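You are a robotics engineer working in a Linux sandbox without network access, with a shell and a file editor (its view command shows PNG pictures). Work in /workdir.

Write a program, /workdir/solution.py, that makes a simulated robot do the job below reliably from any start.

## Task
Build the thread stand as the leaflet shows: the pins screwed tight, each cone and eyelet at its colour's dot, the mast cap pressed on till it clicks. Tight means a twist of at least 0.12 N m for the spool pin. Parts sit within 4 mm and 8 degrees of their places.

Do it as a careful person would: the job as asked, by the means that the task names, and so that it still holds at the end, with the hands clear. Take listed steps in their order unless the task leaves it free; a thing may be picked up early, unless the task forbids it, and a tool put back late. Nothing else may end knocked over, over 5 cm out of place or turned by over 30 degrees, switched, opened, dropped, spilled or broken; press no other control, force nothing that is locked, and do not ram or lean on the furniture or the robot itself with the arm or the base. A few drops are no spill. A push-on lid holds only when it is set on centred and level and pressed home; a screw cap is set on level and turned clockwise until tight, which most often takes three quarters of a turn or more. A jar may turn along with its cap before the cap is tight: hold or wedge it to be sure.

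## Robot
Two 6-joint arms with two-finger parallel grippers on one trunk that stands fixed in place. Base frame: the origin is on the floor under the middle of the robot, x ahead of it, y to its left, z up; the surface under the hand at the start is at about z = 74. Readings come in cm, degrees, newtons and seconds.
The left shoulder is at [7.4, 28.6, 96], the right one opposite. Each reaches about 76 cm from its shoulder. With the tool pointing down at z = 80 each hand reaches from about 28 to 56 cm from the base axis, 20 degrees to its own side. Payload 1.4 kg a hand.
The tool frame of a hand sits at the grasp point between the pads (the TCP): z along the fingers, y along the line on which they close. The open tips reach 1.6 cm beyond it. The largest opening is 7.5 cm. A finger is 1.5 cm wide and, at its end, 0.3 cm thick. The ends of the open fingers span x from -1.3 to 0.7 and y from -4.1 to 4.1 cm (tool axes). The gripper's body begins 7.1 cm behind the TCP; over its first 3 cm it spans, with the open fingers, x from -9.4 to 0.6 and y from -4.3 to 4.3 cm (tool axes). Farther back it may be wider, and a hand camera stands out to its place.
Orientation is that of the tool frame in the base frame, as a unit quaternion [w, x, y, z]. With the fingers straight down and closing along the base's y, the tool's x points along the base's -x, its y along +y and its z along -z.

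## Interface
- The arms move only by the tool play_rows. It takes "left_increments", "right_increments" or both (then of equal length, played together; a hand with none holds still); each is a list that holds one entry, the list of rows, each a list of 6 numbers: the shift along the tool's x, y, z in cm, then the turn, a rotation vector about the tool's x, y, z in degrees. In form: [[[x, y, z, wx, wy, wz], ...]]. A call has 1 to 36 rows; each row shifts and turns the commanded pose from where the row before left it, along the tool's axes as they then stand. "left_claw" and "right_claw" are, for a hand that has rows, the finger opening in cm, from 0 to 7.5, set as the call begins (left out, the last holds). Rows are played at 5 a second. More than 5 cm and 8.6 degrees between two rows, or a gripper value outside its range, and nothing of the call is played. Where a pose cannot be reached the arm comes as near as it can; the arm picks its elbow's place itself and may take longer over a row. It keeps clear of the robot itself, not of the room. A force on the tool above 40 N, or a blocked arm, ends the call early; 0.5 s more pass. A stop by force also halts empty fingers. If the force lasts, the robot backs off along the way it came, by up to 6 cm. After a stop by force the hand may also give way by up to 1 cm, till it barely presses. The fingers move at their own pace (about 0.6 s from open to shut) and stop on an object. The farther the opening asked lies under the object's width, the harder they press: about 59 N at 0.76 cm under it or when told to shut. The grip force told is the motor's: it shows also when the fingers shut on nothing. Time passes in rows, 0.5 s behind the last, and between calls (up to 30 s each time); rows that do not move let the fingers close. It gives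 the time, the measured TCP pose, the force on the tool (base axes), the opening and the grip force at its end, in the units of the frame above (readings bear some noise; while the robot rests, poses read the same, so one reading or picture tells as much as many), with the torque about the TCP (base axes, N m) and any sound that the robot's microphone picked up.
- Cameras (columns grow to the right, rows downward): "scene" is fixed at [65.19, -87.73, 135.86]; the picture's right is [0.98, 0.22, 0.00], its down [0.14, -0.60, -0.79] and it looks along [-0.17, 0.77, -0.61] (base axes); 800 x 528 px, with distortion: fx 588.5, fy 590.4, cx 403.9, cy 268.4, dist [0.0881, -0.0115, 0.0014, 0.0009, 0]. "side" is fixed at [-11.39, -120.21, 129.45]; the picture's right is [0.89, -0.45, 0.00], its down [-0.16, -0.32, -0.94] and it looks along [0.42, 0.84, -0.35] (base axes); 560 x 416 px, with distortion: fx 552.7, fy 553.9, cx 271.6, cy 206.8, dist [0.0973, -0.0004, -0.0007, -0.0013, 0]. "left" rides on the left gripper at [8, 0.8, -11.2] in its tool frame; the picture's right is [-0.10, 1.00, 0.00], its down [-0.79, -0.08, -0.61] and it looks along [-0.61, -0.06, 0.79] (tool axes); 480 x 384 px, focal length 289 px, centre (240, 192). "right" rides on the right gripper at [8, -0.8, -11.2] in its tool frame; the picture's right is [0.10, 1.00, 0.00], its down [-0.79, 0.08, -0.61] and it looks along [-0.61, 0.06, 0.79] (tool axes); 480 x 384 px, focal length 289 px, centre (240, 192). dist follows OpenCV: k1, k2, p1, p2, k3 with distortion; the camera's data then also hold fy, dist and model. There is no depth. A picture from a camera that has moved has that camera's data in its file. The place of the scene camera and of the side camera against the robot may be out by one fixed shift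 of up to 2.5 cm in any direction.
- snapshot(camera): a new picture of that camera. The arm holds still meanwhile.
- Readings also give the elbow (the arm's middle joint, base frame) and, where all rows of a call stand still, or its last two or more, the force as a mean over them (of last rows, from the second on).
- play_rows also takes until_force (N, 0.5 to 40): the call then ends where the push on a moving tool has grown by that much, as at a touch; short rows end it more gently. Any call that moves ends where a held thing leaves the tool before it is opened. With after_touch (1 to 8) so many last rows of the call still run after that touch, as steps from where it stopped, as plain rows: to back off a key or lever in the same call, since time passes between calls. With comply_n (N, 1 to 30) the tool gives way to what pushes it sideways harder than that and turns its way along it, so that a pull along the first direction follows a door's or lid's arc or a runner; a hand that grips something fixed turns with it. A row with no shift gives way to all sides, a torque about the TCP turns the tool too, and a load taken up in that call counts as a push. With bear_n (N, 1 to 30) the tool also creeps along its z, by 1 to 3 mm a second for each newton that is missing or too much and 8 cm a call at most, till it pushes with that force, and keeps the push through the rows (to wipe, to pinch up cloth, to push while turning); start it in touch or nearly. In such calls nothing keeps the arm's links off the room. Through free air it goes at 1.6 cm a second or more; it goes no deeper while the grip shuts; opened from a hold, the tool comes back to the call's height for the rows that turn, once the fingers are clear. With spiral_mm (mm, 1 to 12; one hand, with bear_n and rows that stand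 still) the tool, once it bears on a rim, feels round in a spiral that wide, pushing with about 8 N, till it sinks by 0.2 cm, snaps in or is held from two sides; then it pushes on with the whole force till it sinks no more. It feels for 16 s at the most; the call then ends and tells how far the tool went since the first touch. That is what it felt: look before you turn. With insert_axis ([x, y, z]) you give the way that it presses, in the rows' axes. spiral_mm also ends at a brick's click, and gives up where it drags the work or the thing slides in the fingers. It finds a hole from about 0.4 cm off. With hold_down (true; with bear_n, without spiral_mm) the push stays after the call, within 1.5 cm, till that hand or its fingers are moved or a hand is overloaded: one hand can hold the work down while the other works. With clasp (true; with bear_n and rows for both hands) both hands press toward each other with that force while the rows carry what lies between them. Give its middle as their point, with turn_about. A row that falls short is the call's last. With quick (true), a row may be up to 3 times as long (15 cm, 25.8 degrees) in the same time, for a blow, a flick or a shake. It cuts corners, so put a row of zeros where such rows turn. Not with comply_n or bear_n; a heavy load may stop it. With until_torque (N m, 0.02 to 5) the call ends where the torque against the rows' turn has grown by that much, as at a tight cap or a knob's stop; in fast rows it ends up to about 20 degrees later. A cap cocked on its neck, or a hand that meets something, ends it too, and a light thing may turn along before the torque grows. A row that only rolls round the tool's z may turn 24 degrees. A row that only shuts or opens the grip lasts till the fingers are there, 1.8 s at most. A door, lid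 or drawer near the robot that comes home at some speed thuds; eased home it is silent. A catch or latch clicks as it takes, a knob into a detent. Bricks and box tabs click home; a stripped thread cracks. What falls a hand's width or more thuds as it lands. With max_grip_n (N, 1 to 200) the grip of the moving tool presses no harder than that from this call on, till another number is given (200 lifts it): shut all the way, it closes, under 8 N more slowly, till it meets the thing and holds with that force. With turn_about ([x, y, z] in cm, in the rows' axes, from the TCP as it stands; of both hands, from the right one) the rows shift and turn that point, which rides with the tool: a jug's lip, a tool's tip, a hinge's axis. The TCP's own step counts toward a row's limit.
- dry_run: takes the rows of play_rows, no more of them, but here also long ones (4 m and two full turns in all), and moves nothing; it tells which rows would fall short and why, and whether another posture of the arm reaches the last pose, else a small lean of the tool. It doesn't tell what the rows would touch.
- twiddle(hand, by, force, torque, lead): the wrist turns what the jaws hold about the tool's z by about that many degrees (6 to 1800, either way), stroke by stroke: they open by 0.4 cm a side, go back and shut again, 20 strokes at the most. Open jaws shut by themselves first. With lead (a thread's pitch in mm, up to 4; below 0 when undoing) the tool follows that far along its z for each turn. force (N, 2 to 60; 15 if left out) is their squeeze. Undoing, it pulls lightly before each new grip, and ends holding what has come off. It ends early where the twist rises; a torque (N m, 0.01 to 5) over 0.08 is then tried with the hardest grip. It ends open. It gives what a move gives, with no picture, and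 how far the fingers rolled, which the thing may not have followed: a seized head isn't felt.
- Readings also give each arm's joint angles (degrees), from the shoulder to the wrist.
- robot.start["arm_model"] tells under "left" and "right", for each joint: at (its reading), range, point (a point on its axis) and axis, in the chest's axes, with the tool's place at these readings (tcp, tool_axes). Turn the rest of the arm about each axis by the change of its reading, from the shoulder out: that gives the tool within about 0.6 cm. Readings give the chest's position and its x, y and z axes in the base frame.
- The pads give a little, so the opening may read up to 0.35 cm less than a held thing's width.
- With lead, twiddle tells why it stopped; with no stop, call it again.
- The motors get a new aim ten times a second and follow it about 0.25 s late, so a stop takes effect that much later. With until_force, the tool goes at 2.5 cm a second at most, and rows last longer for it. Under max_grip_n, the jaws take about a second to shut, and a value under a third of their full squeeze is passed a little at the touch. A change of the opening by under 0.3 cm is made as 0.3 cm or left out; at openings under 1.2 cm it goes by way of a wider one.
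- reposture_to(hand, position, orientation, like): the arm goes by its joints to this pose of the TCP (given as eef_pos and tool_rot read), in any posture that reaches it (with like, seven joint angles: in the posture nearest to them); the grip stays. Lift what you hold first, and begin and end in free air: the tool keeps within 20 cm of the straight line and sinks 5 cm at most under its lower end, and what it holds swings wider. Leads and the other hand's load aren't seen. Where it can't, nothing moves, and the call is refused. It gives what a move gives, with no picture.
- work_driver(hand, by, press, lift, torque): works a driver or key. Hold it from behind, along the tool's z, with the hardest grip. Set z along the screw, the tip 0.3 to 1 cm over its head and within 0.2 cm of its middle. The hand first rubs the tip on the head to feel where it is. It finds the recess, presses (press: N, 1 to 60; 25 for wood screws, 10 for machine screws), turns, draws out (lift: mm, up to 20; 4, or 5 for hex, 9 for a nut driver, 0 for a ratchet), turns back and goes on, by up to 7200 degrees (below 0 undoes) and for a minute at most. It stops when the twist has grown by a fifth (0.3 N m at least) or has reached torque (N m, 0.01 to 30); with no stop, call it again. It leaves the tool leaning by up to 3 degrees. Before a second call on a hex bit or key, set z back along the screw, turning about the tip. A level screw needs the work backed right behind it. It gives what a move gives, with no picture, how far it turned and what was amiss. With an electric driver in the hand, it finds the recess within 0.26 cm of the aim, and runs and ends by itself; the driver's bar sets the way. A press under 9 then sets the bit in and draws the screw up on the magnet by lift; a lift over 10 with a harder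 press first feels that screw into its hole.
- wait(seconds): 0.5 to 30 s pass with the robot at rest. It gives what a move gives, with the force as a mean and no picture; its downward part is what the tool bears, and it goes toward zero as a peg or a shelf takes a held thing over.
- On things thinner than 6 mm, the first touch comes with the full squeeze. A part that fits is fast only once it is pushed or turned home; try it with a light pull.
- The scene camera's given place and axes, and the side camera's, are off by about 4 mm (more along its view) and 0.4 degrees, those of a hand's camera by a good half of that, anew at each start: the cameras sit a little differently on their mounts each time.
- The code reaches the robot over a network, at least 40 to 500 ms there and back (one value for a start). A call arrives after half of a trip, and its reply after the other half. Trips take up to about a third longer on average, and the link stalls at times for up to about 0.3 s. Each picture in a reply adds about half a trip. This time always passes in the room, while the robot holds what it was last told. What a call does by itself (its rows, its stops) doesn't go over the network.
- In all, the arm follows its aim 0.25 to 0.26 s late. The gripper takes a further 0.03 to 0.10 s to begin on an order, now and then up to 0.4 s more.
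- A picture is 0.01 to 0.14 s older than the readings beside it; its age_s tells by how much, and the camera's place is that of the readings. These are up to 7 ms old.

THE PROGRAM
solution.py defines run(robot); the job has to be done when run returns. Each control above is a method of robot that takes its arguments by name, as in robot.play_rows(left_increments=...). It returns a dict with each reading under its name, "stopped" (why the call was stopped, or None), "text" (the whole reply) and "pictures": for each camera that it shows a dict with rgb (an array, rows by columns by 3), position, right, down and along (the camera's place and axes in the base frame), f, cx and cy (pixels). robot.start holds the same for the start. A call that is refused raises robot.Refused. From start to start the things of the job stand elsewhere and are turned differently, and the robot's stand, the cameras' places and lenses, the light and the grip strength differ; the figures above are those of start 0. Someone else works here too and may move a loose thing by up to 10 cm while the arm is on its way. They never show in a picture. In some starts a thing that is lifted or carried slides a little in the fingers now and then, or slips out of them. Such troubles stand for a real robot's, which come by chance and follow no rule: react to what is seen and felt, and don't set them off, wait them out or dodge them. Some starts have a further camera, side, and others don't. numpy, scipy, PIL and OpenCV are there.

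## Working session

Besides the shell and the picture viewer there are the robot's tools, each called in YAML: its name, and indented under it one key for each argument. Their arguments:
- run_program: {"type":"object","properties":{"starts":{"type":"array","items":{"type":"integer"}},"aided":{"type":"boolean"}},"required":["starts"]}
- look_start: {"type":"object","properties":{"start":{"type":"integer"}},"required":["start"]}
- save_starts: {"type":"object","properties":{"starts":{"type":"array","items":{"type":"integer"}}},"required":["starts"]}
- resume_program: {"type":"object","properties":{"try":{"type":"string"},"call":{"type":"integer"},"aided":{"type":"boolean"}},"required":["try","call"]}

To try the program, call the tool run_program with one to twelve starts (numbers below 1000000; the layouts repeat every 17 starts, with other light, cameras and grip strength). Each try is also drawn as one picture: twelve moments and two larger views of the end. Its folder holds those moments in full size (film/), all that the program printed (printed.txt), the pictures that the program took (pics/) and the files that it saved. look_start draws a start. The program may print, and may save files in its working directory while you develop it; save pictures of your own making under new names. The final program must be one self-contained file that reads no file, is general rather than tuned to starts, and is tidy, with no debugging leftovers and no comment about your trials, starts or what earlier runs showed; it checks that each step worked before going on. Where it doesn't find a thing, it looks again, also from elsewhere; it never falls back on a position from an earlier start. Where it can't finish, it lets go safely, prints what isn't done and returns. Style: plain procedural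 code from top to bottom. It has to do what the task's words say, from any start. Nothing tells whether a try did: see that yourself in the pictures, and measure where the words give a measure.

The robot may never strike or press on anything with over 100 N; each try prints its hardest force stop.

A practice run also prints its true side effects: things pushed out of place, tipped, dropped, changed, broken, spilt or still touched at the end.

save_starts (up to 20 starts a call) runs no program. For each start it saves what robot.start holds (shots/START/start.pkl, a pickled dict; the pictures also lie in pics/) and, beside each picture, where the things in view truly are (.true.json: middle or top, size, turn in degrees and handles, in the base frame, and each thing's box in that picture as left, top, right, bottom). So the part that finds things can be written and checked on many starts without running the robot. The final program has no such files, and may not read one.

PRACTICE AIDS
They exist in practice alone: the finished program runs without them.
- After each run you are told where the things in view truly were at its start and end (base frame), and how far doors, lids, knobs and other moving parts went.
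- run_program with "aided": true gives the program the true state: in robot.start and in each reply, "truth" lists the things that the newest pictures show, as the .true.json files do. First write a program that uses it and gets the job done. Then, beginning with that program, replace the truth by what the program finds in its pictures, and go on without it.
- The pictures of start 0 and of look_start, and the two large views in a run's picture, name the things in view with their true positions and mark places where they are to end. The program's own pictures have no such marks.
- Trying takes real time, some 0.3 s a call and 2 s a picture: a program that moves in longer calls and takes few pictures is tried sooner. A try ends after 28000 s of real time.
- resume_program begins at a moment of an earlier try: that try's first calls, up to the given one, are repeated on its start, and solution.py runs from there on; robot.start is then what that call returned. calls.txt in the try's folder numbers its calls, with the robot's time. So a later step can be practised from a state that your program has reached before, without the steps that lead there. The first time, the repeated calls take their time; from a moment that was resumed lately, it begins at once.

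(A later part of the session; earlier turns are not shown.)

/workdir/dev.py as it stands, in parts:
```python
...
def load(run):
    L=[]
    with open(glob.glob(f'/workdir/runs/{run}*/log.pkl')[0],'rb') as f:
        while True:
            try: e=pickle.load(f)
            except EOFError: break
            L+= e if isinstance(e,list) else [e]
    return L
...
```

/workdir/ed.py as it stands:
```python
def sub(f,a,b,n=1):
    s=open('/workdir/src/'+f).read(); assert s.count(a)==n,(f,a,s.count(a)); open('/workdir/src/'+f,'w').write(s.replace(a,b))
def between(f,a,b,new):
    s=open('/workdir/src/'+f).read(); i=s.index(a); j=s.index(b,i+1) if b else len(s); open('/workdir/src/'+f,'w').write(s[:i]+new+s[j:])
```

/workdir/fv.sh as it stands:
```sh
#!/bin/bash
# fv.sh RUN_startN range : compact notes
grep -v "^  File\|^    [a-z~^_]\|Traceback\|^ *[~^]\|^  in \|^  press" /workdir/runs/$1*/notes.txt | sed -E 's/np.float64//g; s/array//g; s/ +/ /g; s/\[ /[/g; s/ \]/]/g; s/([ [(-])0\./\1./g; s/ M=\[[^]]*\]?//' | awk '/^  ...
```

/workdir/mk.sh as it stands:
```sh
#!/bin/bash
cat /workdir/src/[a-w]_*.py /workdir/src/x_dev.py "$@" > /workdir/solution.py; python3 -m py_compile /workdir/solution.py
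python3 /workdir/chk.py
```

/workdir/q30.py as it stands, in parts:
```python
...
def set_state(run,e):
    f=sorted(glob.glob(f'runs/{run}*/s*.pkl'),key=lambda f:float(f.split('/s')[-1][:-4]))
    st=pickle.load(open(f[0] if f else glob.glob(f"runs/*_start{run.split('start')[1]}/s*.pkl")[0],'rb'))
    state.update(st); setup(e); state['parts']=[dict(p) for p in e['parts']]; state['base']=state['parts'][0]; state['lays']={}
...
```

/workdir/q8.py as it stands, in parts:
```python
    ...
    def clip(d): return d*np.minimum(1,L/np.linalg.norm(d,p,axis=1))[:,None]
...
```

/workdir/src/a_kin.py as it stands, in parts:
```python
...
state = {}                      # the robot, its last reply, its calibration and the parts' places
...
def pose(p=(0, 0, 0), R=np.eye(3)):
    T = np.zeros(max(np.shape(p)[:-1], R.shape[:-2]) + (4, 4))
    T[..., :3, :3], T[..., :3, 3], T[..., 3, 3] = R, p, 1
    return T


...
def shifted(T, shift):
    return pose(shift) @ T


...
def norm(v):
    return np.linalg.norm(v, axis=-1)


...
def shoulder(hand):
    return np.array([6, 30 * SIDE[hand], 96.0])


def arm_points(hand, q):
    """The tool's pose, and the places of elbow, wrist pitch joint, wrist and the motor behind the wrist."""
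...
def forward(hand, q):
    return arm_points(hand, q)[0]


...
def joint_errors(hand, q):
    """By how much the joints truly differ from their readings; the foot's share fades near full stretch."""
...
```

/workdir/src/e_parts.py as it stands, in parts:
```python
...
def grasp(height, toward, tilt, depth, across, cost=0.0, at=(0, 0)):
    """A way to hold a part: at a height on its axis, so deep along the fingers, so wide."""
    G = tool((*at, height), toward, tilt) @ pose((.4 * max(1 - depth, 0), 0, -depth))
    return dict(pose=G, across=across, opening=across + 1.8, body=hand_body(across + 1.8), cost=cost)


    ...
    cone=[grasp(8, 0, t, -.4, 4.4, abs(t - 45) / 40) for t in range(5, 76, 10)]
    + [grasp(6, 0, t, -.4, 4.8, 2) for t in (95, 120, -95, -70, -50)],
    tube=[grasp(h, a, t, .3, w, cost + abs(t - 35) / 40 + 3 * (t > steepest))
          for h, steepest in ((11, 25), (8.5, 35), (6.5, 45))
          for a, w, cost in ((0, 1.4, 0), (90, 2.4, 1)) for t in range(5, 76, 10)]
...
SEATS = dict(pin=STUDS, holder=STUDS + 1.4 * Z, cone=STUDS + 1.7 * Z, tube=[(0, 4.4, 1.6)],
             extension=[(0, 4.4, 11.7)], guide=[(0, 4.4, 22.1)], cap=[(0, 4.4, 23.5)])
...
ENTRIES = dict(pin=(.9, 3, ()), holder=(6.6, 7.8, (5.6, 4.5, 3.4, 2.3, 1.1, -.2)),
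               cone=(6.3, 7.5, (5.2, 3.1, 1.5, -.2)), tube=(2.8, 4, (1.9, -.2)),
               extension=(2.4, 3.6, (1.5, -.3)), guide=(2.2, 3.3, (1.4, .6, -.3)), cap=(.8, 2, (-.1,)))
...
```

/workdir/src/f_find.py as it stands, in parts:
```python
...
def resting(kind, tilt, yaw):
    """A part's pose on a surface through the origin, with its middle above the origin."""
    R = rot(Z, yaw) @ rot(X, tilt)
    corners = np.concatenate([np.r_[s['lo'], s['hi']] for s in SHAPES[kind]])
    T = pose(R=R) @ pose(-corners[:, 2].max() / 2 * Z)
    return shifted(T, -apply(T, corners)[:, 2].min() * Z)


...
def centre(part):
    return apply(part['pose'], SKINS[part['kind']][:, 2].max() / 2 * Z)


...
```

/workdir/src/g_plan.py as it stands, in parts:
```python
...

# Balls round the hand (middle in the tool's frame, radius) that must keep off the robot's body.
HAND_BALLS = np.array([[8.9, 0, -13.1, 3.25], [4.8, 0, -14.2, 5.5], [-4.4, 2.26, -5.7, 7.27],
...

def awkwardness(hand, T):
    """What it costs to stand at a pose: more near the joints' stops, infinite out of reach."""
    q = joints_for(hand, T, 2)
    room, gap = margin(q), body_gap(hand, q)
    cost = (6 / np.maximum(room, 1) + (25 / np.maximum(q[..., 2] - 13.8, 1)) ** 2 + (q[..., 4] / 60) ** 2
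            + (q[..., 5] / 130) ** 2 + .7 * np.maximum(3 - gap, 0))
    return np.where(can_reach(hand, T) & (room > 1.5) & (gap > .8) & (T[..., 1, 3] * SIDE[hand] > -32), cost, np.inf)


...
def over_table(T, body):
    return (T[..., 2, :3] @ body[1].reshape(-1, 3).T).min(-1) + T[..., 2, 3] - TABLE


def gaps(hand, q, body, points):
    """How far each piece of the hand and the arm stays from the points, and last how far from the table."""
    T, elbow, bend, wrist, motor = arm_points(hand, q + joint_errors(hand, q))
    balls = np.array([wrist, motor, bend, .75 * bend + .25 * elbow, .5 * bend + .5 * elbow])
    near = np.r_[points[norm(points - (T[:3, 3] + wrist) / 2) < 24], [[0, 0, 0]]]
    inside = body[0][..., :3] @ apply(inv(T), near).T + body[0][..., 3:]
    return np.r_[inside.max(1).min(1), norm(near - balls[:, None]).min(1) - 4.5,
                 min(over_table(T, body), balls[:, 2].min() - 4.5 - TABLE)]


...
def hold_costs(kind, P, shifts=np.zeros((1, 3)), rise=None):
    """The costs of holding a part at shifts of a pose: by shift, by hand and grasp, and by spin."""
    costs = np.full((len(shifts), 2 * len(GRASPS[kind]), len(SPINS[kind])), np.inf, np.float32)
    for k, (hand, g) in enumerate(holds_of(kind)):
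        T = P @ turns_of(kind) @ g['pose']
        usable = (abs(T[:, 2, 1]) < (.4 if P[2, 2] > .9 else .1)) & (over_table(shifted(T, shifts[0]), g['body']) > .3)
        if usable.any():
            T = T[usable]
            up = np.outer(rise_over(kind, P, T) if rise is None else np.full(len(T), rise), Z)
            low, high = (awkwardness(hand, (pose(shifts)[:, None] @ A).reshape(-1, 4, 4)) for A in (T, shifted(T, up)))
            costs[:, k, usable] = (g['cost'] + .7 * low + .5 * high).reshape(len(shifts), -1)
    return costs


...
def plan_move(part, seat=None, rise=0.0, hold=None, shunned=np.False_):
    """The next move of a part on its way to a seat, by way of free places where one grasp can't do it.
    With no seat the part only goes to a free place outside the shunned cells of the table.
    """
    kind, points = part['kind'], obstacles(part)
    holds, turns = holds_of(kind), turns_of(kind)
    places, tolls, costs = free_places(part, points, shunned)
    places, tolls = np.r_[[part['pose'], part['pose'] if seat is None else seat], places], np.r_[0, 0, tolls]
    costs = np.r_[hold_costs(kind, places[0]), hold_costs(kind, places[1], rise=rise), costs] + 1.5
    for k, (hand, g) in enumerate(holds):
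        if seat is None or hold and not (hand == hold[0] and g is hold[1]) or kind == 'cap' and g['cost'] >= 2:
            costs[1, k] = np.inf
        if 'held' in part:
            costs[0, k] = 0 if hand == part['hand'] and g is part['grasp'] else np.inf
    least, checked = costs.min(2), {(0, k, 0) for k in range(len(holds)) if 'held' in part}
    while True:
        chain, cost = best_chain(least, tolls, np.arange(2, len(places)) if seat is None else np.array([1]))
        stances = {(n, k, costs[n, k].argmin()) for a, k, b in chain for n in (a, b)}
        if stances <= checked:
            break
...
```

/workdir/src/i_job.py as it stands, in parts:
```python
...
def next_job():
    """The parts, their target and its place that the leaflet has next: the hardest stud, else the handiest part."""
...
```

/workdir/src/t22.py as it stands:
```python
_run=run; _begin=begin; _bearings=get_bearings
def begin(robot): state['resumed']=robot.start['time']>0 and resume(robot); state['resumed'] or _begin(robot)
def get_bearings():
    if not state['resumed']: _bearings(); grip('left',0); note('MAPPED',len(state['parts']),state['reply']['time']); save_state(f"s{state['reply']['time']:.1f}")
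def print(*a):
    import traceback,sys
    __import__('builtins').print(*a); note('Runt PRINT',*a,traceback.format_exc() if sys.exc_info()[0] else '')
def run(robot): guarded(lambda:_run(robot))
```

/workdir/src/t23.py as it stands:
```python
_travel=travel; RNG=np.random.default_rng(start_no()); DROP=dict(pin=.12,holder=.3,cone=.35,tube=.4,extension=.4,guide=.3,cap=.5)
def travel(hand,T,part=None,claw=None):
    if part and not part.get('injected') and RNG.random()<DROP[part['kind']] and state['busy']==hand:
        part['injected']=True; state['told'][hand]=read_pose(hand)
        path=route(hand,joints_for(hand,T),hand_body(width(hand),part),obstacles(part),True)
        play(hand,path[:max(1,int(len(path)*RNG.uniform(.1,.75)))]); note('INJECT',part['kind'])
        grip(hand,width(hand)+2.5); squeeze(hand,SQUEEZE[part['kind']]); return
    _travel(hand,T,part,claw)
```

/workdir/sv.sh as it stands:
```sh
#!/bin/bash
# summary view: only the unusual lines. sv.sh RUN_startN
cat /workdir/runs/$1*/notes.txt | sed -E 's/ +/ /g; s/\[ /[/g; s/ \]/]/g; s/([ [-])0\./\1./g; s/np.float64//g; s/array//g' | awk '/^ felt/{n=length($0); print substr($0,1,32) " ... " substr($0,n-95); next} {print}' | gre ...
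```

```bash
cd /workdir && cat > q39.py <<'E'
from q30 import *
out={}
for d in sorted(glob.glob('runs/04[68]_start*')+glob.glob('runs/05[35]_start*')):
    f=sorted(glob.glob(d+'/s*.pkl'),key=lambda f:float(f.split('/s')[-1][:-4]))[0]
    state.update(pickle.load(open(f,'rb'))); state['base']=state['parts'][0]; state['lays']={}
    for i,p in enumerate(state['parts']):
        if p['kind'] in SEATS and centre(p)[0]<36:
            c=hold_costs(p['kind'],p['pose']); out[d[-3:],i,p['kind']]=(float(c.min()),int(np.isfinite(c).sum()))
pickle.dump(out,open(sys.argv[1],'wb'))
E
python3 q39.py v/before.pkl && python3 - <<'E'
from ed import *
between('g_plan.py','# Balls round the hand','\n\ndef awkwardness','''# Balls round the hand that must keep off the robot's body: the middle in the tool's frame,
# the radius for the pose as read, by which the robot guards itself, and the radius for the true pose.
HAND_BALLS = np.array([[8.9, 0, -13.1, 3.25, 2.8], [4.8, 0, -14.2, 5.5, 3.5], [-4.4, 2.26, -5.7, 7.27, 5.8],
                       [-4.4, -2.26, -5.7, 7.27, 5.8], [0, 0, 0, 4.75, 3], [-4.4, 0, -16.6, 5, 4.8]])


def body_gap(hand, q):
    """How far the hand and the wrist stay from the trunk's beam and from their own arm's column."""
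    T, *_, motor = arm_points(hand, q + joint_errors(hand, q))
    balls = [(A @ np.c_[HAND_BALLS[:, :3], np.ones(6)].T).swapaxes(-1, -2)[..., :3] for A in (forward(hand, q), T)]
    p = np.concatenate(balls + [motor[..., None, :]], -2)
    beam = norm(p - np.clip(p, [-20, -42.3, 80.7], [14.45, 42.3, 85.2]))
    column = norm(p - np.clip(p, shoulder(hand) - 11 * Z, shoulder(hand) + 1.6 * Z)) - 3.5
    return (np.minimum(beam, column) - np.r_[HAND_BALLS[:, 3], HAND_BALLS[:, 4], 4.8]).min(-1)
''')
sub('g_plan.py',"norm(near - balls[:, None]).min(1) - 4.5,","norm(near - balls[:, None]).min(1) - [4.8, 5.3, 4.5, 4.5, 4.5],")
E
time python3 q39.py v/after.pkl; python3 - <<'E'
import pickle
a,b=(pickle.load(open(f'/workdir/v/{n}.pkl','rb')) for n in('before','after'))
ch=[(k,a[k],b[k]) for k in a if b[k][0]-a[k][0]>.5 or b[k][1]<.7*a[k][1] or b[k][1]<3]
print(len(a),len(ch)); [print(k,round(x[0],1),x[1],'->',round(y[0],1),y[1]) for k,x,y in ch[:15]]
E
sed -n 135,160p src/a_kin.py
```

```text
127 0
    errors = wrap(inverse(hand, T + .001 * (arm['foot'] @ T - T)) - q) / .001
    errors = e[:6] + errors / np.maximum(abs(errors).max(-1, keepdims=True) / 7.4, 1)
    pitch, lean = np.radians(q[..., 1:4].sum(-1)), np.radians(q[..., 4])
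    on_pitch = np.sin(pitch) * (1.0 + 0.52 * np.cos(lean))
    errors[..., 1] += e[20] * (norm((bend - shoulder(hand))[..., :2]) / 32 - 1)
    errors[..., 3] += e[11] * on_pitch + e[12] * np.tanh(on_pitch / .1)
    errors[..., 4] += e[13] * np.tanh(5 * np.sin(lean) * np.cos(pitch))
    return errors


def true_tool(hand, q):
    return forward(hand, q + joint_errors(hand, q))


def true_camera(hand, q):
    return true_tool(hand, q) @ state['arm'][hand]['camera']


def joints_for(hand, T, rounds=4):
    """The joint readings at which the tool truly stands at T."""
    q = true = inverse(hand, T)
    for _ in range(rounds):
        q = true - joint_errors(hand, np.maximum(q, [-999, -999, 16, -999, -999, -999]))
    return q


real	0m12.483s
user	0m12.572s
sys	0m0.079s
```

```bash
cd /workdir; cat > tries.py <<'E'
import glob,sys
for f in sorted(glob.glob(f'/workdir/runs/{sys.argv[1]}_*/notes.txt')):
    n=0;out=[]
    for l in open(f):
        if l.startswith(' target'): n+=1
        if l.startswith('DONE') and 'base' not in l: out.append(l.split()[1][:2]+str(n)); n=0
    print(f[-13:-10],' '.join(out))
E
python3 tries.py 055; cat smoke.py | head -30; ls -laS runs/*/log.pkl | head -4
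```

```text
126 pi1 pi1 pi1 pi1 ho1 ho1 ho1 ho1 co1 co1 co1 co1 tu2 ex1 gu1 ca1
127 pi1 pi2 pi1 pi1 ho1 ho1 ho12 ho1 ho1 co1 co1 co1 co1 tu1 ex1 gu1 ca1
128 pi1 pi1 pi1 pi1 ho1 ho1 ho2 ho1 co1 co1 co1 co1 tu1 ex1 gu1 ca1
129 pi1 pi1 pi1 pi1 ho1 ho1 ho1 ho1 co1 co1 co1 co1 tu1 ex1 gu1 ca1
130 pi1 pi1 pi1 pi1 ho1 ho1 ho1 ho3 co1 co1 co1 co1 tu1 ex1 gu1 ca1
131 pi1 pi1 pi1 pi1 ho1 ho1 ho1 ho1 co0 co1 co1 co1 co1 tu1 ex1 gu1 ca1
132 pi2 pi1 pi1 pi1 ho1 ho1 ho1 ho3 ho1 co1 co1 co1 co1 tu1 ex1 gu1 ca1
139 pi1 pi1 pi1 pi1 ho1 ho1 ho2 ho1 co1 co1 co1 co1 tu1 ex1 gu1 ca1
# replays the logged pictures of a run through solution.py with an ideal fake robot, up to the first grasps
import sys,os,pickle,runpy,numpy as np,glob,time
from scipy.spatial.transform import Rotation as R
run=sys.argv[1]; L=[]
with open(f'/workdir/runs/{run}/log.pkl','rb') as f:
    try:
        while True: L.append(pickle.load(f))
    except EOFError: pass
n=int(run.split('start')[1]); os.makedirs(f'/tmp/sm/x_start{n}',exist_ok=True); os.chdir(f'/tmp/sm/x_start{n}'); open('notes.txt','w')
class Done(BaseException): pass
class Robot:
    class Refused(Exception): pass
    def __init__(s):
        s.i=0; s.r=dict(L[0]['r'],time=0,stopped=None); pics={}
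        for h in('left','right'):
            e=next(e for e in L if e['cam']==h); pics[h]=e['pic']
            s.r.update({k:v for k,v in e['r'].items() if k.startswith(h)})
        s.start=dict(s.r,pictures=pics)
    def play_rows(s,**k):
        for h in('left','right'):
            for row in k.get(h+'_increments',[[]])[0]:
                w,x,y,z=s.r[h+'_tool_rot']; A=R.from_quat([x,y,z,w]); s.r[h+'_eef_pos']=list(np.array(s.r[h+'_eef_pos'])+A.apply(row[:3]))
                x,y,z,w=(A*R.from_rotvec(row[3:],degrees=True)).as_quat(); s.r[h+'_tool_rot']=[w,x,y,z]
            if h+'_claw' in k: s.r[h+'_width']=k[h+'_claw']
        s.r['time']+=1; return dict(s.r)
    def snapshot(s,camera):
        if s.i>=min(len(L),int(sys.argv[2])): raise Done
        e=L[s.i]; s.i+=1; return dict(s.r,pictures={camera:e['pic']})
t=time.time()
try: runpy.run_path('/workdir/solution.py')['run'](Robot())
-rw-r--r-- 1 agent agent 38755750 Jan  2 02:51 runs/032_start17/log.pkl
-rw-r--r-- 1 agent agent 37481253 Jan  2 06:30 runs/036_start50/log.pkl
-rw-r--r-- 1 agent agent 35796396 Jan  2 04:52 runs/034_start42/log.pkl
-rw-r--r-- 1 agent agent 34740191 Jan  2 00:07 runs/027_start32/log.pkl
```

```bash
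cd /workdir && python3 - <<'E'
import glob,re,collections
R=collections.defaultdict(list)
for f in sorted(glob.glob('/workdir/runs/04[68]_*/notes.txt')+glob.glob('/workdir/runs/05[35]_*/notes.txt')):
    mv=None;b=0
    for l in open(f):
        if l.startswith('move'): mv=l.split(); b=0
        if 'BLOCKED' in l and float(l.split()[1])>4: b+=1
        if l.startswith('DONE holder'): R[(int(mv[-1]),'weak' if float(mv[1])>24 else '')].append(b)
for k in sorted(R): print(k,len(R[k]),sorted(R[k])[::-1][:12])
E
./fv.sh 055_start127 1,400 | sed -n '/73\. 11\./,$p' | grep -v "^ target" | head -22 | cut -c1-100
```

```text
(25, '') 41 [1, 0, 0, 0, 0, 0, 0, 0, 0, 0, 0, 0]
(35, '') 24 [0, 0, 0, 0, 0, 0, 0, 0, 0, 0, 0, 0]
(45, '') 39 [1, 1, 0, 0, 0, 0, 0, 0, 0, 0, 0, 0]
(60, '') 21 [12, 7, 2, 2, 1, 1, 1, 0, 0, 0, 0, 0]
(60, 'weak') 2 [3, 0]
move 7.90 True [73. 11. 76.] [56. -15. 77.] 60
[74] take holder left 2 [-.25 -.03 . . -.] .50
 down [-.04 . .26] F=[-6 2 1] w=5.19 g=0
[75]  held [.02 -. -.08 -.07 -.26 .13] .89
 BLOCKED 5.60 [.06 -.07 6.27] 6.50 F=[0 0 4]
[76]  held [-.03 . .01 -.09 1.76 .1] .89
 BLOCKED 5.60 [.12 -.12 6.13] 6.26 F=[-4 2 6] M
[77]  held [-.13 -.03 .03 -.43 5.22 1.24] .76
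[78]  held [-.01 -.02 .04 .13 .15 .09] .72
 BLOCKED 5.60 [.34 -.3 6.52] 6.76 F=[3 -3 3] M
[79]  held [-. .01 .05 .12 .55 -.38] .75
[80]  held [-. .01 .01 .01 -.03 -.11] .80
[81]  held [. -. . .01 .03 .09] .75
 BLOCKED 5.60 [.21 -.2 6.4] 6.58 F=[-3 3 6] M
[82]  held [. .01 -. .04 .07 -.12] .76
 BLOCKED 5.60 [.17 -.15 6.13] 6.28 F=[-8 8 6] M
[83]  held [-.2 -. .04 -.17 4.39 .43] .82
[84]  held [. -.01 .02 -.05 -.09 .26] .71
 BLOCKED 5.60 [.3 -.26 6.53] 6.74 F=[-1 0 3] M
[85]  held [.03 . .01 -.05 1.75 .11] .84
 BLOCKED 5.60 [.27 -.19 6.47] 6.66 F=[-1 2 4] M
[86]  held [-.01 .01 .05 -.02 1.06 -.09] .82
```

```bash
cd /workdir && python3 - <<'E'
from ed import *
sub('g_plan.py','''        if seat is None or hold and not (hand == hold[0] and g is hold[1]) or kind == 'cap' and g['cost'] >= 2:
''','''        makeshift = kind in ('holder', 'cap') and g['cost'] >= 2
        if seat is None or makeshift or hold and not (hand == hold[0] and g is hold[1]):
''')
E
./mk.sh src/t22.py src/t23.py && python3 smoke.py 036_start50 42 2>&1 | tail -4 | cut -c1-150
```

```text
undefined: {}
unused: []
move 15.33 False [43.  0. 75.] [35. -4. 74.] 66
   [40 reach_down t=57]
take pin left 1 [ 1.68 -0.03 -0.22 10.84 -1.33] 0.08
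```

run_program:
  starts: [133,134,140,141,142,144,152,153]

```text
start 133: the program ran to its end; ended at 2440 s after 1220 calls; force stops 0; side effects: none; picture: runs/056_start133/film.png
truly, at the start (base frame, cm): thread stand base middle [54.0, -11.6, 76.2], turned 87.0 degrees; cone holder middle [30.9, 28.4, 76.2], turned -106.0 degrees; thread cone middle [65.5, -42.3, 79.5], turned -49.0 degrees; cone holder middle [48.5, 25.2, 76.2], turned -176.0 degrees; thread cone middle [58.2, -52.5, 79.5], turned 3.0 degrees; cone holder middle [64.0, 18.8, 76.2], turned -139.0 degrees; thread cone middle [54.7, -39.6, 79.5], turned 140.0 degrees; cone holder middle [39.1, 16.4, 76.2], turned 46.0 degrees; thread cone middle [40.4, -38.3, 79.5], turned 92.0 degrees; mast tube middle [39.5, -50.0, 81.0], turned -96.0 degrees; mast extension middle [38.8, -56.4, 81.1], turned -96.0 degrees; thread guide middle [35.2, -19.2, 74.7], turned -97.0 degrees; spool pin middle [41.3, 2.4, 74.7], turned -35.0 degrees; spool pin middle [29.1, 0.1, 74.7], turned -159.0 degrees; spool pin middle [29.8, 15.9, 74.7], turned -66.0 degrees; spool pin middle [54.4, 15.9, 74.7], turned -68.0 degrees
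truly, at the end (base frame, cm): thread stand base middle [53.6, -11.6, 76.2], turned 87.0 degrees; cone holder middle [54.3, -15.6, 79.2], turned -156.0 degrees; thread cone middle [54.0, -23.6, 82.8], turned -21.0 degrees; cone holder middle [54.7, -7.7, 79.2], turned 149.0 degrees; thread cone middle [54.4, -15.6, 82.8], turned 45.0 degrees; cone holder middle [55.1, 0.4, 79.2], turned -152.0 degrees; thread cone middle [54.7, -7.7, 82.8], turned 166.0 degrees; cone holder middle [53.9, -23.6, 79.2], turned 2.0 degrees; thread cone middle [55.1, 0.4, 82.8], turned 134.0 degrees; mast tube middle [49.2, -11.4, 81.8], turned 87.0 degrees; mast extension middle [49.3, -11.3, 92.0], turned 87.0 degrees; thread guide middle [49.7, -11.4, 96.8], turned 87.0 degrees; spool pin middle [53.8, -23.6, 79.6], turned 8.0 degrees; spool pin middle [54.2, -15.6, 79.6], turned 76.0 degrees; spool pin middle [55.0, 0.4, 79.6], turned -162.0 degrees; spool pin middle [54.6, -7.6, 79.6], turned 145.0 degrees
The thread stand is built.

start 134: the program ran to its end; ended at 2527 s after 1154 calls; force stops 0; side effects: none; picture: runs/056_start134/film.png
truly, at the start (base frame, cm): thread stand base middle [47.2, 0.0, 76.2], turned -91.0 degrees; cone holder middle [61.5, -10.2, 76.2], turned -152.0 degrees; thread cone middle [57.4, -45.2, 79.5], turned 27.0 degrees; cone holder middle [28.7, 16.1, 76.2], turned 18.0 degrees; thread cone middle [45.6, -37.9, 79.5], turned -11.0 degrees; cone holder middle [42.3, 48.1, 76.2], turned 10.0 degrees; thread cone middle [72.4, -28.5, 79.5], turned 56.0 degrees; cone holder middle [54.6, 32.9, 76.2], turned 2.0 degrees; thread cone middle [41.5, -23.0, 79.5], turned 24.0 degrees; mast tube middle [33.2, -34.0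, 81.0], turned -119.0 degrees; mast extension middle [30.2, -39.6, 81.1], turned -119.0 degrees; thread guide middle [31.7, -1.7, 74.7], turned -63.0 degrees; spool pin middle [49.5, 21.3, 74.7], turned 157.0 degrees; spool pin middle [38.9, 22.5, 74.7], turned -146.0 degrees; spool pin middle [29.5, 22.9, 78.0], turned -109.0 degrees; spool pin middle [37.4, 31.0, 74.7], turned 50.0 degrees
truly, at the end (base frame, cm): thread stand base middle [48.4, -0.5, 76.2], turned -85.0 degrees; cone holder middle [48.6, -12.5, 79.2], turned -179.0 degrees; thread cone middle [46.7, 11.6, 82.8], turned 78.0 degrees; cone holder middle [47.9, -4.5, 79.2], turned -7.0 degrees; thread cone middle [47.2, 3.5, 82.8], turned 44.0 degrees; cone holder middle [46.6, 11.5, 79.2], turned -39.0 degrees; thread cone middle [47.9, -4.4, 82.8], turned 73.0 degrees; cone holder middle [47.2, 3.5, 79.2], turned -24.0 degrees; thread cone middle [48.5, -12.4, 82.8], turned 27.0 degrees; mast tube middle [52.8, -0.1, 81.8], turned -85.0 degrees; mast extension middle [52.7, -0.1, 92.0], turned -85.0 degrees; thread guide middle [52.3, -0.1, 96.8], turned -86.0 degrees; spool pin middle [46.6, 11.4, 79.6], turned 76.0 degrees; spool pin middle [48.5, -12.5, 79.6], turned -175.0 degrees; spool pin middle [47.9, -4.5, 79.6], turned -147.0 degrees; spool pin middle [47.3, 3.5, 79.6], turned 155.0 degrees
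The thread stand is built.

start 140: the program ran to its end; ended at 2655 s after 1353 calls; force stops 0; side effects: ts lower on the floor; picture: runs/056_start140/film.png
truly, at the start (base frame, cm): thread stand base middle [52.1, 2.9, 76.2], turned -84.0 degrees; cone holder middle [53.4, 37.4, 76.2], turned 85.0 degrees; thread cone middle [65.6, -32.5, 79.5], turned 102.0 degrees; cone holder middle [37.8, 38.9, 76.2], turned -44.0 degrees; thread cone middle [44.5, -43.8, 79.5], turned -108.0 degrees; cone holder middle [57.2, 48.5, 76.2], turned -159.0 degrees; thread cone middle [61.6, -22.1, 79.5], turned -80.0 degrees; cone holder middle [63.3, 29.8, 76.2], turned 43.0 degrees; thread cone middle [52.6, -26.0, 79.5], turned 151.0 degrees; mast tube middle [35.9, -31.3, 81.0], turned -90.0 degrees; mast extension middle [35.8, -37.7, 81.1], turned -90.0 degrees; thread guide middle [37.3, -13.6, 74.7], turned 86.0 degrees; spool pin middle [37.6, 19.2, 74.7], turned -91.0 degrees; spool pin middle [28.7, 22.1, 74.7], turned -131.0 degrees; spool pin middle [44.1, 29.4, 74.7], turned 31.0 degrees; spool pin middle [46.1, 43.6, 74.7], turned -97.0 degrees
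truly, at the end (base frame, cm): thread stand base middle [48.6, 0.2, 76.2], turned -82.0 degrees; cone holder middle [47.3, 4.1, 79.2], turned 48.0 degrees; thread cone middle [46.4, 12.0, 82.8], turned 134.0 degrees; cone holder middle [46.3, 12.0, 79.2], turned -72.0 degrees; thread cone middle [47.3, 4.2, 82.8], turned -54.0 degrees; cone holder middle [48.3, -3.9, 79.2], turned 144.0 degrees; thread cone middle [48.2, -3.9, 82.8], turned -73.0 degrees; cone holder middle [49.4, -11.8, 79.2], turned -8.0 degrees; thread cone middle [49.4, -11.8, 82.8], turned 166.0 degrees; mast tube middle [-45.0, -132.2, 0.7], turned -57.0 degrees; mast extension middle [35.8, -37.7, 81.1], turned -90.0 degrees; thread guide middle [57.3, -40.8, 74.7], turned -30.0 degrees; spool pin middle [48.3, -3.9, 79.6], turned 120.0 degrees; spool pin middle [46.3, 12.0, 79.6], turned 39.0 degrees; spool pin middle [49.4, -11.8, 79.6], turned 144.0 degrees; mast cap middle [42.8, -21.6, 74.9], turned -51.0 degrees
Held up: the tube can't be found
Held up: there is no room to work
Held up: there is no room to work
Not done: 1 x tube, 1 x extension, 1 x guide, 1 x cap

start 141: the program ran to its end; ended at 2006 s after 1092 calls; force stops 0; side effects: none; picture: runs/056_start141/film.png
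truly, at the start (base frame, cm): thread stand base middle [56.0, -3.0, 76.2], turned -87.0 degrees; cone holder middle [42.8, 34.5, 76.2], turned -78.0 degrees; thread cone middle [73.6, -44.8, 79.5], turned 18.0 degrees; cone holder middle [53.2, 25.5, 76.2], turned 106.0 degrees; thread cone middle [60.1, -38.3, 79.5], turned 73.0 degrees; cone holder middle [69.4, 6.8, 76.2], turned -132.0 degrees; thread cone middle [61.0, -27.8, 79.5], turned 44.0 degrees; cone holder middle [67.5, 42.2, 76.2], turned -126.0 degrees; thread cone middle [48.0, -29.0, 79.5], turned 53.0 degrees; mast tube middle [37.6, -30.5, 81.0], turned -94.0 degrees; mast extension middle [37.2, -36.9, 81.1], turned -94.0 degrees; thread guide middle [39.8, -4.0, 74.7], turned -67.0 degrees; spool pin middle [40.6, 14.8, 74.7], turned 119.0 degrees; spool pin middle [44.1, 26.2, 78.0], turned -53.0 degrees; spool pin middle [38.3, 24.2, 74.7], turned 35.0 degrees; spool pin middle [51.2, 43.7, 74.7], turned 138.0 degrees
truly, at the end (base frame, cm): thread stand base middle [50.5, -6.1, 76.2], turned -87.0 degrees; cone holder middle [49.2, 5.9, 79.2], turned -105.0 degrees; thread cone middle [49.2, 5.9, 82.8], turned 33.0 degrees; cone holder middle [49.6, -2.2, 79.2], turned 64.0 degrees; thread cone middle [58.7, -40.8, 76.4], turned -74.0 degrees; cone holder middle [50.3, -18.1, 79.2], turned -147.0 degrees; thread cone middle [49.9, -10.2, 82.8], turned 63.0 degrees; cone holder middle [49.9, -10.2, 79.2], turned 150.0 degrees; thread cone middle [50.3, -18.1, 82.8], turned 88.0 degrees; mast tube middle [37.6, -30.5, 81.0], turned -94.0 degrees; mast extension middle [37.2, -36.9, 81.1], turned -94.0 degrees; thread guide middle [52.7, 35.8, 74.7], turned -29.0 degrees; spool pin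 middle [49.1, 5.8, 79.6], turned -119.0 degrees; spool pin middle [50.3, -18.1, 79.6], turned -110.0 degrees; spool pin middle [49.9, -10.1, 79.6], turned 130.0 degrees; spool pin middle [49.5, -2.2, 79.6], turned 155.0 degrees
Held up: there is no room to work
Held up: there is no room to work
Held up: there is no room to work
Not done: 1 x cone, 1 x tube, 1 x extension, 1 x guide, 1 x cap

start 142: the program ran to its end; ended at 2773 s after 1444 calls; force stops 0; side effects: none; picture: runs/056_start142/film.png
truly, at the start (base frame, cm): thread stand base middle [59.7, -6.9, 76.2], turned -91.0 degrees; cone holder middle [78.5, 24.8, 76.2], turned 115.0 degrees; thread cone middle [59.1, -29.2, 79.5], turned -6.0 degrees; cone holder middle [45.0, 6.8, 76.2], turned 82.0 degrees; thread cone middle [53.3, -47.2, 79.5], turned -7.0 degrees; cone holder middle [55.9, 37.8, 76.2], turned -115.0 degrees; thread cone middle [69.5, -32.5, 79.5], turned -94.0 degrees; cone holder middle [43.7, 44.1, 76.2], turned -53.0 degrees; thread cone middle [51.5, -30.0, 79.5], turned -175.0 degrees; mast tube middle [42.2, -32.5, 81.0], turned -80.0 degrees; mast extension middle [43.3, -38.8, 81.1], turned -80.0 degrees; thread guide middle [40.1, -11.7, 74.7], turned -75.0 degrees; spool pin middle [55.3, 18.2, 74.7], turned -6.0 degrees; spool pin middle [48.1, 25.1, 74.7], turned -90.0 degrees; spool pin middle [38.5, 20.5, 74.7], turned -19.0 degrees; spool pin middle [36.0, 29.9, 74.7], turned -87.0 degrees
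truly, at the end (base frame, cm): thread stand base middle [52.7, -8.0, 76.2], turned -93.0 degrees; cone holder middle [51.7, -12.0, 79.2], turned 77.0 degrees; thread cone middle [39.5, 8.8, 79.5], turned 68.0 degrees; cone holder middle [52.1, -4.0, 79.2], turned 80.0 degrees; thread cone middle [53.3, -47.2, 79.5], turned -7.0 degrees; cone holder middle [57.7, 30.5, 76.9], turned -164.0 degrees; thread cone middle [69.5, -32.5, 79.5], turned -94.0 degrees; cone holder middle [52.5, 4.0, 79.2], turned -101.0 degrees; thread cone middle [39.4, -0.2, 79.5], turned -130.0 degrees; mast tube middle [42.2, -32.5, 81.0], turned -80.0 degrees; mast extension middle [43.3, -38.8, 81.1], turned -80.0 degrees; thread guide middle [53.0, 31.1, 74.7], turned 0.0 degrees; spool pin middle [51.7, -12.0, 79.6], turned 138.0 degrees; spool pin middle [52.4, 4.0, 79.6], turned 170.0 degrees; spool pin middle [51.3, -20.0, 79.6], turned 108.0 degrees; spool pin middle [52.1, -4.0, 79.6], turned -144.0 degrees
Held up: there is no room to work
Held up: there is no room to work
Held up: there is no room to work
Not done: 1 x holder, 4 x cone, 1 x tube, 1 x extension, 1 x guide, 1 x cap

start 144: the program ran to its end; ended at 2276 s after 1236 calls; force stops 0; side effects: none; picture: runs/056_start144/film.png
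truly, at the start (base frame, cm): thread stand base middle [54.1, -18.2, 76.2], turned 76.0 degrees; cone holder middle [38.6, 5.1, 76.2], turned 75.0 degrees; thread cone middle [74.9, -45.0, 79.5], turned -2.0 degrees; cone holder middle [72.7, 11.2, 76.2], turned 140.0 degrees; thread cone middle [61.0, -51.0, 79.5], turned 125.0 degrees; cone holder middle [44.3, 32.9, 76.2], turned -126.0 degrees; thread cone middle [60.2, -41.4, 79.5], turned 94.0 degrees; cone holder middle [62.2, 6.1, 76.2], turned -135.0 degrees; thread cone middle [47.6, -47.8, 79.5], turned -126.0 degrees; mast tube middle [35.1, -43.3, 81.0], turned -97.0 degrees; mast extension middle [34.3, -49.6, 81.1], turned -97.0 degrees; thread guide middle [34.9, -14.0, 74.7], turned -94.0 degrees; spool pin middle [48.4, 4.2, 74.7], turned -24.0 degrees; spool pin middle [46.5, 18.6, 74.7], turned -88.0 degrees; spool pin middle [37.2, 17.1, 74.7], turned -168.0 degrees; spool pin middle [30.8, 29.9, 74.7], turned -146.0 degrees
truly, at the end (base frame, cm): thread stand base middle [53.7, -18.1, 76.2], turned 76.0 degrees; cone holder middle [51.7, -30.0, 79.2], turned 34.0 degrees; thread cone middle [51.6, -30.0, 82.8], turned 19.0 degrees; cone holder middle [57.2, -6.6, 79.2], turned 134.0 degrees; thread cone middle [53.6, -22.2, 82.8], turned 145.0 degrees; cone holder middle [53.6, -22.2, 79.2], turned 149.0 degrees; thread cone middle [55.4, -14.4, 82.8], turned 122.0 degrees; cone holder middle [55.4, -14.4, 79.2], turned -141.0 degrees; thread cone middle [57.2, -6.5, 82.8], turned -82.0 degrees; mast tube middle [49.4, -17.1, 81.8], turned 76.0 degrees; mast extension middle [49.4, -17.1, 92.0], turned 77.0 degrees; thread guide middle [49.8, -17.2, 96.8], turned 77.0 degrees; spool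 pin middle [51.6, -30.0, 79.6], turned 85.0 degrees; spool pin middle [55.4, -14.4, 79.6], turned -16.0 degrees; spool pin middle [57.3, -6.6, 79.6], turned 109.0 degrees; spool pin middle [53.5, -22.2, 79.6], turned 97.0 degrees
The thread stand is built.

start 152: the program ran to its end; ended at 2061 s after 1071 calls; force stops 0; side effects: none; picture: runs/056_start152/film.png
truly, at the start (base frame, cm): thread stand base middle [45.5, -16.2, 76.2], turned -106.0 degrees; cone holder middle [48.7, 20.3, 76.2], turned 12.0 degrees; thread cone middle [66.2, -56.2, 79.5], turned 21.0 degrees; cone holder middle [62.3, 3.5, 76.2], turned 123.0 degrees; thread cone middle [49.3, -49.6, 79.5], turned -11.0 degrees; cone holder middle [49.8, 8.6, 76.2], turned 8.0 degrees; thread cone middle [61.3, -34.8, 79.5], turned -92.0 degrees; cone holder middle [40.4, 34.7, 76.2], turned 117.0 degrees; thread cone middle [42.3, -40.4, 79.5], turned 112.0 degrees; mast tube middle [33.6, -48.8, 81.0], turned -91.0 degrees; mast extension middle [33.5, -55.2, 81.1], turned -91.0 degrees; thread guide middle [25.9, -25.8, 74.7], turned -92.0 degrees; spool pin middle [28.5, -1.3, 74.7], turned 68.0 degrees; spool pin middle [31.7, 8.5, 74.7], turned -41.0 degrees; spool pin middle [39.1, 14.9, 74.7], turned 53.0 degrees; spool pin middle [28.5, 17.9, 74.7], turned -22.0 degrees
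truly, at the end (base frame, cm): thread stand base middle [45.5, -16.2, 76.2], turned -106.0 degrees; cone holder middle [48.0, -4.4, 79.2], turned -18.0 degrees; thread cone middle [48.0, -4.3, 82.8], turned 147.0 degrees; cone holder middle [43.7, -19.8, 79.2], turned 107.0 degrees; thread cone middle [45.9, -12.0, 82.8], turned 37.0 degrees; cone holder middle [45.9, -12.1, 79.2], turned -7.0 degrees; thread cone middle [43.7, -19.7, 82.8], turned -116.0 degrees; cone holder middle [41.6, -27.5, 79.2], turned 52.0 degrees; thread cone middle [41.6, -27.5, 82.8], turned 126.0 degrees; mast tube middle [49.7, -17.4, 81.8], turned 75.0 degrees; mast extension middle [49.8, -17.4, 92.0], turned 74.0 degrees; thread guide middle [49.4, -17.2, 96.8], turned -106.0 degrees; spool pin middle [41.5, -27.5, 79.6], turned 35.0 degrees; spool pin middle [48.0, -4.4, 79.6], turned -132.0 degrees; spool pin middle [43.7, -19.8, 79.6], turned 79.0 degrees; spool pin middle [45.8, -12.1, 79.6], turned 89.0 degrees
The thread stand is built.

start 153: the program ran to its end; ended at 2056 s after 1084 calls; force stops 0; side effects: none; picture: runs/056_start153/film.png
truly, at the start (base frame, cm): thread stand base middle [58.2, -10.9, 76.2], turned 71.0 degrees; cone holder middle [37.8, 31.8, 76.2], turned -94.0 degrees; thread cone middle [60.1, -53.2, 79.5], turned 54.0 degrees; cone holder middle [32.2, 10.8, 76.2], turned -100.0 degrees; thread cone middle [46.3, -50.6, 79.5], turned 136.0 degrees; cone holder middle [48.8, 24.2, 76.2], turned 138.0 degrees; thread cone middle [61.6, -34.1, 79.5], turned -16.0 degrees; cone holder middle [35.9, 0.9, 76.2], turned -5.0 degrees; thread cone middle [57.5, -42.8, 79.5], turned -113.0 degrees; mast tube middle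 [35.7, -39.7, 81.0], turned -91.0 degrees; mast extension middle [35.6, -46.1, 81.1], turned -91.0 degrees; thread guide middle [35.0, -18.6, 74.7], turned -98.0 degrees; spool pin middle [42.5, -7.6, 74.7], turned 118.0 degrees; spool pin middle [41.0, 14.3, 74.7], turned 31.0 degrees; spool pin middle [52.2, 12.7, 74.7], turned 92.0 degrees; spool pin middle [35.7, 22.8, 74.7], turned -118.0 degrees
truly, at the end (base frame, cm): thread stand base middle [52.1, -12.2, 76.2], turned 79.0 degrees; cone holder middle [55.3, -0.6, 79.2], turned -123.0 degrees; thread cone middle [50.6, -24.2, 82.8], turned 87.0 degrees; cone holder middle [52.1, -16.3, 79.2], turned -141.0 degrees; thread cone middle [52.1, -16.3, 82.8], turned 155.0 degrees; cone holder middle [53.7, -8.4, 79.2], turned 96.0 degrees; thread cone middle [65.4, -19.5, 76.4], turned 144.0 degrees; cone holder middle [50.5, -24.1, 79.2], turned -52.0 degrees; thread cone middle [55.3, -0.5, 82.8], turned -63.0 degrees; mast tube middle [35.7, -39.7, 81.0], turned -91.0 degrees; mast extension middle [35.6, -46.1, 81.1], turned -91.0 degrees; thread guide middle [35.0, -18.6, 74.7], turned -98.0 degrees; spool pin middle [55.2, -0.6, 79.6], turned 109.0 degrees; spool pin middle [50.5, -24.1, 79.6], turned -86.0 degrees; spool pin middle [53.6, -8.4, 79.6], turned 56.0 degrees; spool pin middle [52.1, -16.3, 79.6], turned 110.0 degrees
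Held up: there is no room to work
Held up: there is no room to work
Held up: there is no room to work
Not done: 1 x cone, 1 x tube, 1 x extension, 1 x guide, 1 x cap
```

```bash
cd /workdir; for n in 140 141 142 153; do echo "== $n"; G="^(spot|INJ|DROP|MISS|aside|BLOCKED| !!)" W=125 ./sv.sh 056_start$n | grep -v "held thing" | tail -14 | head -8; done; grep -l leant runs/056*/notes.txt; ls -la runs/056*/log.pkl | wc -l
```

```text
== 140
 !! 2004.60 {'heard': 'thud, thud'}
DROPPED tube [39.92 -27.64 92.81] F=[0 0 0] M=[.0, -.03, .01] w=0.0 g=41
spot tube [([24.8, -23.9, 80.3], 1.0, .24), ([24.9, -24.1, 80.2], 1.0, .24), ([25.6, -25.0, 80.3], 1.0, .14)]
spot tube [([20.5, 13.4, 74.7], -.0, .15), ([35.6, -31.3, 81.0], 1.0, .15), ([20.5, 13.4, 74.7], .0, .15)]
spot tube [([20.5, 16.0, 74.7], .0, .23), ([20.5, 16.0, 74.7], .0, .22), ([20.5, 13.4, 74.7], .0, .2)]
spot tube [([25.7, 4.4, 74.7], .0, .2), ([24.4, 5.0, 74.7], -.0, .15), ([25.9, 4.4, 74.7], -.0, .14)]
spot tube [([35.6, -31.3, 81.0], 1.0, .1), ([46.0, 16.9, 76.3], -.0, .09), ([21.8, -16.5, 80.2], 1.0, .09)]
spot tube [([50.1, -4.1, 81.0], 1.0, .16), ([21.7, -16.7, 80.3], 1.0, .13), ([21.7, -16.6, 80.3], 1.0, .12)]
== 141
spot holder [([66.5, 36.1, 76.2], 1.0, .45), ([67.5, 35.1, 76.1], -.3, .19), ([67.1, 37.5, 76.1], -.3, .18)]
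INJECT holder
DROPPED holder [51.89 14.8 78.83] F=[-2 2 0] M=[.01, .01, .0] w=0.0 g=32
spot holder [([50.8, 17.3, 76.2], 1.0, .54), ([52.0, 16.0, 76.1], -.3, .26), ([52.2, 18.6, 76.1], -.3, .25)]
INJECT cone
DROPPED cone [60.41 -32.34 88.67] F=[0 0 -1] M=[.01, .01, .01] w=0.1 g=0
spot cone [([59.0, -40.8, 76.4], -.1, .57), ([59.1, -40.5, 76.4], -.1, .34), ([57.9, -39.0, 76.4], -.1, .24)]
INJECT cone
== 142
aside guide 7.39 [53. 36. 74.7] [39.5 45. 74.]
INJECT guide
DROPPED guide [44.86 42.16 78.89] F=[-1 0 0] M=[.03, .01, .0] w=0.0 g=44
spot guide [([44.9, 42.5, 74.7], 1.0, .44)]
aside guide 6.42 [44.95 42.46 74.7] [39.5 45. 74.]
spot guide [([44.9, 42.4, 74.7], 1.0, .26)]
spot guide [([44.9, 42.3, 74.7], 1.0, .27)]
aside guide 6.42 [44.95 42.32 74.7] [39.5 45. 74.]
== 153
 !! 1276.40 {'heard': 'thud'}
DROPPED pin [44.01 2.86 85.] F=[0 -1 1] M=[.0, .03, .03] w=0.0 g=3
spot pin [([40.6, 9.0, 74.8], -.1, .67), ([40.8, 8.6, 74.8], -.1, .41), ([41.6, 7.2, 74.8], -.1, .18)]
INJECT holder
 !! 1562.70 {'heard': 'thud'}
DROPPED holder [36.26 1.08 83.26] F=[-2 -3 0] M=[-.01, -.01, .0] w=0.0 g=2
spot holder [([36.3, 1.1, 76.2], 1.0, .55), ([36.5, 1.1, 76.1], -.3, .29), ([34.8, 1.4, 76.2], -1.0, .26)]
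INJECT cone
8
```

```bash
cd /workdir && python3 - <<'E'
from ed import *
sub('e_parts.py','''    + [grasp(6, 0, t, -.4, 4.8, 2) for t in (95, 120, -95, -70, -50)],
''','''    + [grasp(6, 0, t, -.4, 4.8, 2) for t in (95, 120, -95, -70, -50)]
    + [dict(grasp(6, 0, t, 1, 4.8, 7), opening=7.4, roll=.55) for t in (50, 72, 95, 118, 140, -50, -72, -95, -118)],
''')
sub('g_plan.py','''        usable = (abs(T[:, 2, 1]) < (.4 if P[2, 2] > .9 else .1)) & (over_table(shifted(T, shifts[0]), g['body']) > .3)
''','''        level = abs(T[:, 2, 1]) < g.get('roll', .4 if P[2, 2] > .9 else .1)
        usable = level & (over_table(shifted(T, shifts[0]), g['body']) > .3)
''')
E
cat > q40.py <<'E'
from q30 import *
for run,kind in (('056_start141','cone'),('056_start153','cone'),('056_start142','holder')):
    e=load(run)[-1]; set_state(run,e); t0=time.time()
    parts,target,place=next_job(); p=parts[0]; m=plan_move(p,state['base']['pose']@pose(place),ENTRIES[kind][1])
    print(run,p['kind'],centre(p).round(1),round(p['pose'][2,2],2),'holds',np.isfinite(hold_costs(kind,p['pose'])).sum(),'cost',m['cost'],f'{time.time()-t0:.0f}s')
    if m['cost']<np.inf:
        T=p['pose']@m['turn']@m['grasp']['pose']; print('  ',m['hand'],m['last'],'roll',T[2,1].round(2),'tilt',np.degrees(np.arccos(-m['grasp']['pose'][2,2])).round(),m['place'][:3,3],m['place'][2,2])
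for kind,tilt in(('cone',94.8),('holder',107.3)):
  for r in (50,54,58,62): print(kind,r,''.join('.#'[int(np.isfinite(hold_costs(kind,shifted(resting(kind,tilt,a),[6+r,-30,74]))).any())] for a in range(0,360,15)))
E
python3 q40.py
```

```text
056_start141 cone [ 58.7 -40.6  76.4] -0.08 holds 16 cost 16.36132574081421 5s
   right True roll 0.5 tilt 72.0 [49.69 -2.14 77.3 ] 1.0
056_start153 cone [ 65.6 -19.4  76.4] -0.08 holds 6 cost inf 5s
056_start142 holder [41.6 51.5 76.1] -0.3 holds 2 cost inf 2s
cone 50 ########################
cone 54 ########################
cone 58 ########################
cone 62 ########################
holder 50 ########################
holder 54 .###########.###########
holder 58 ....#####.....#########.
holder 62 ...............#######..
```

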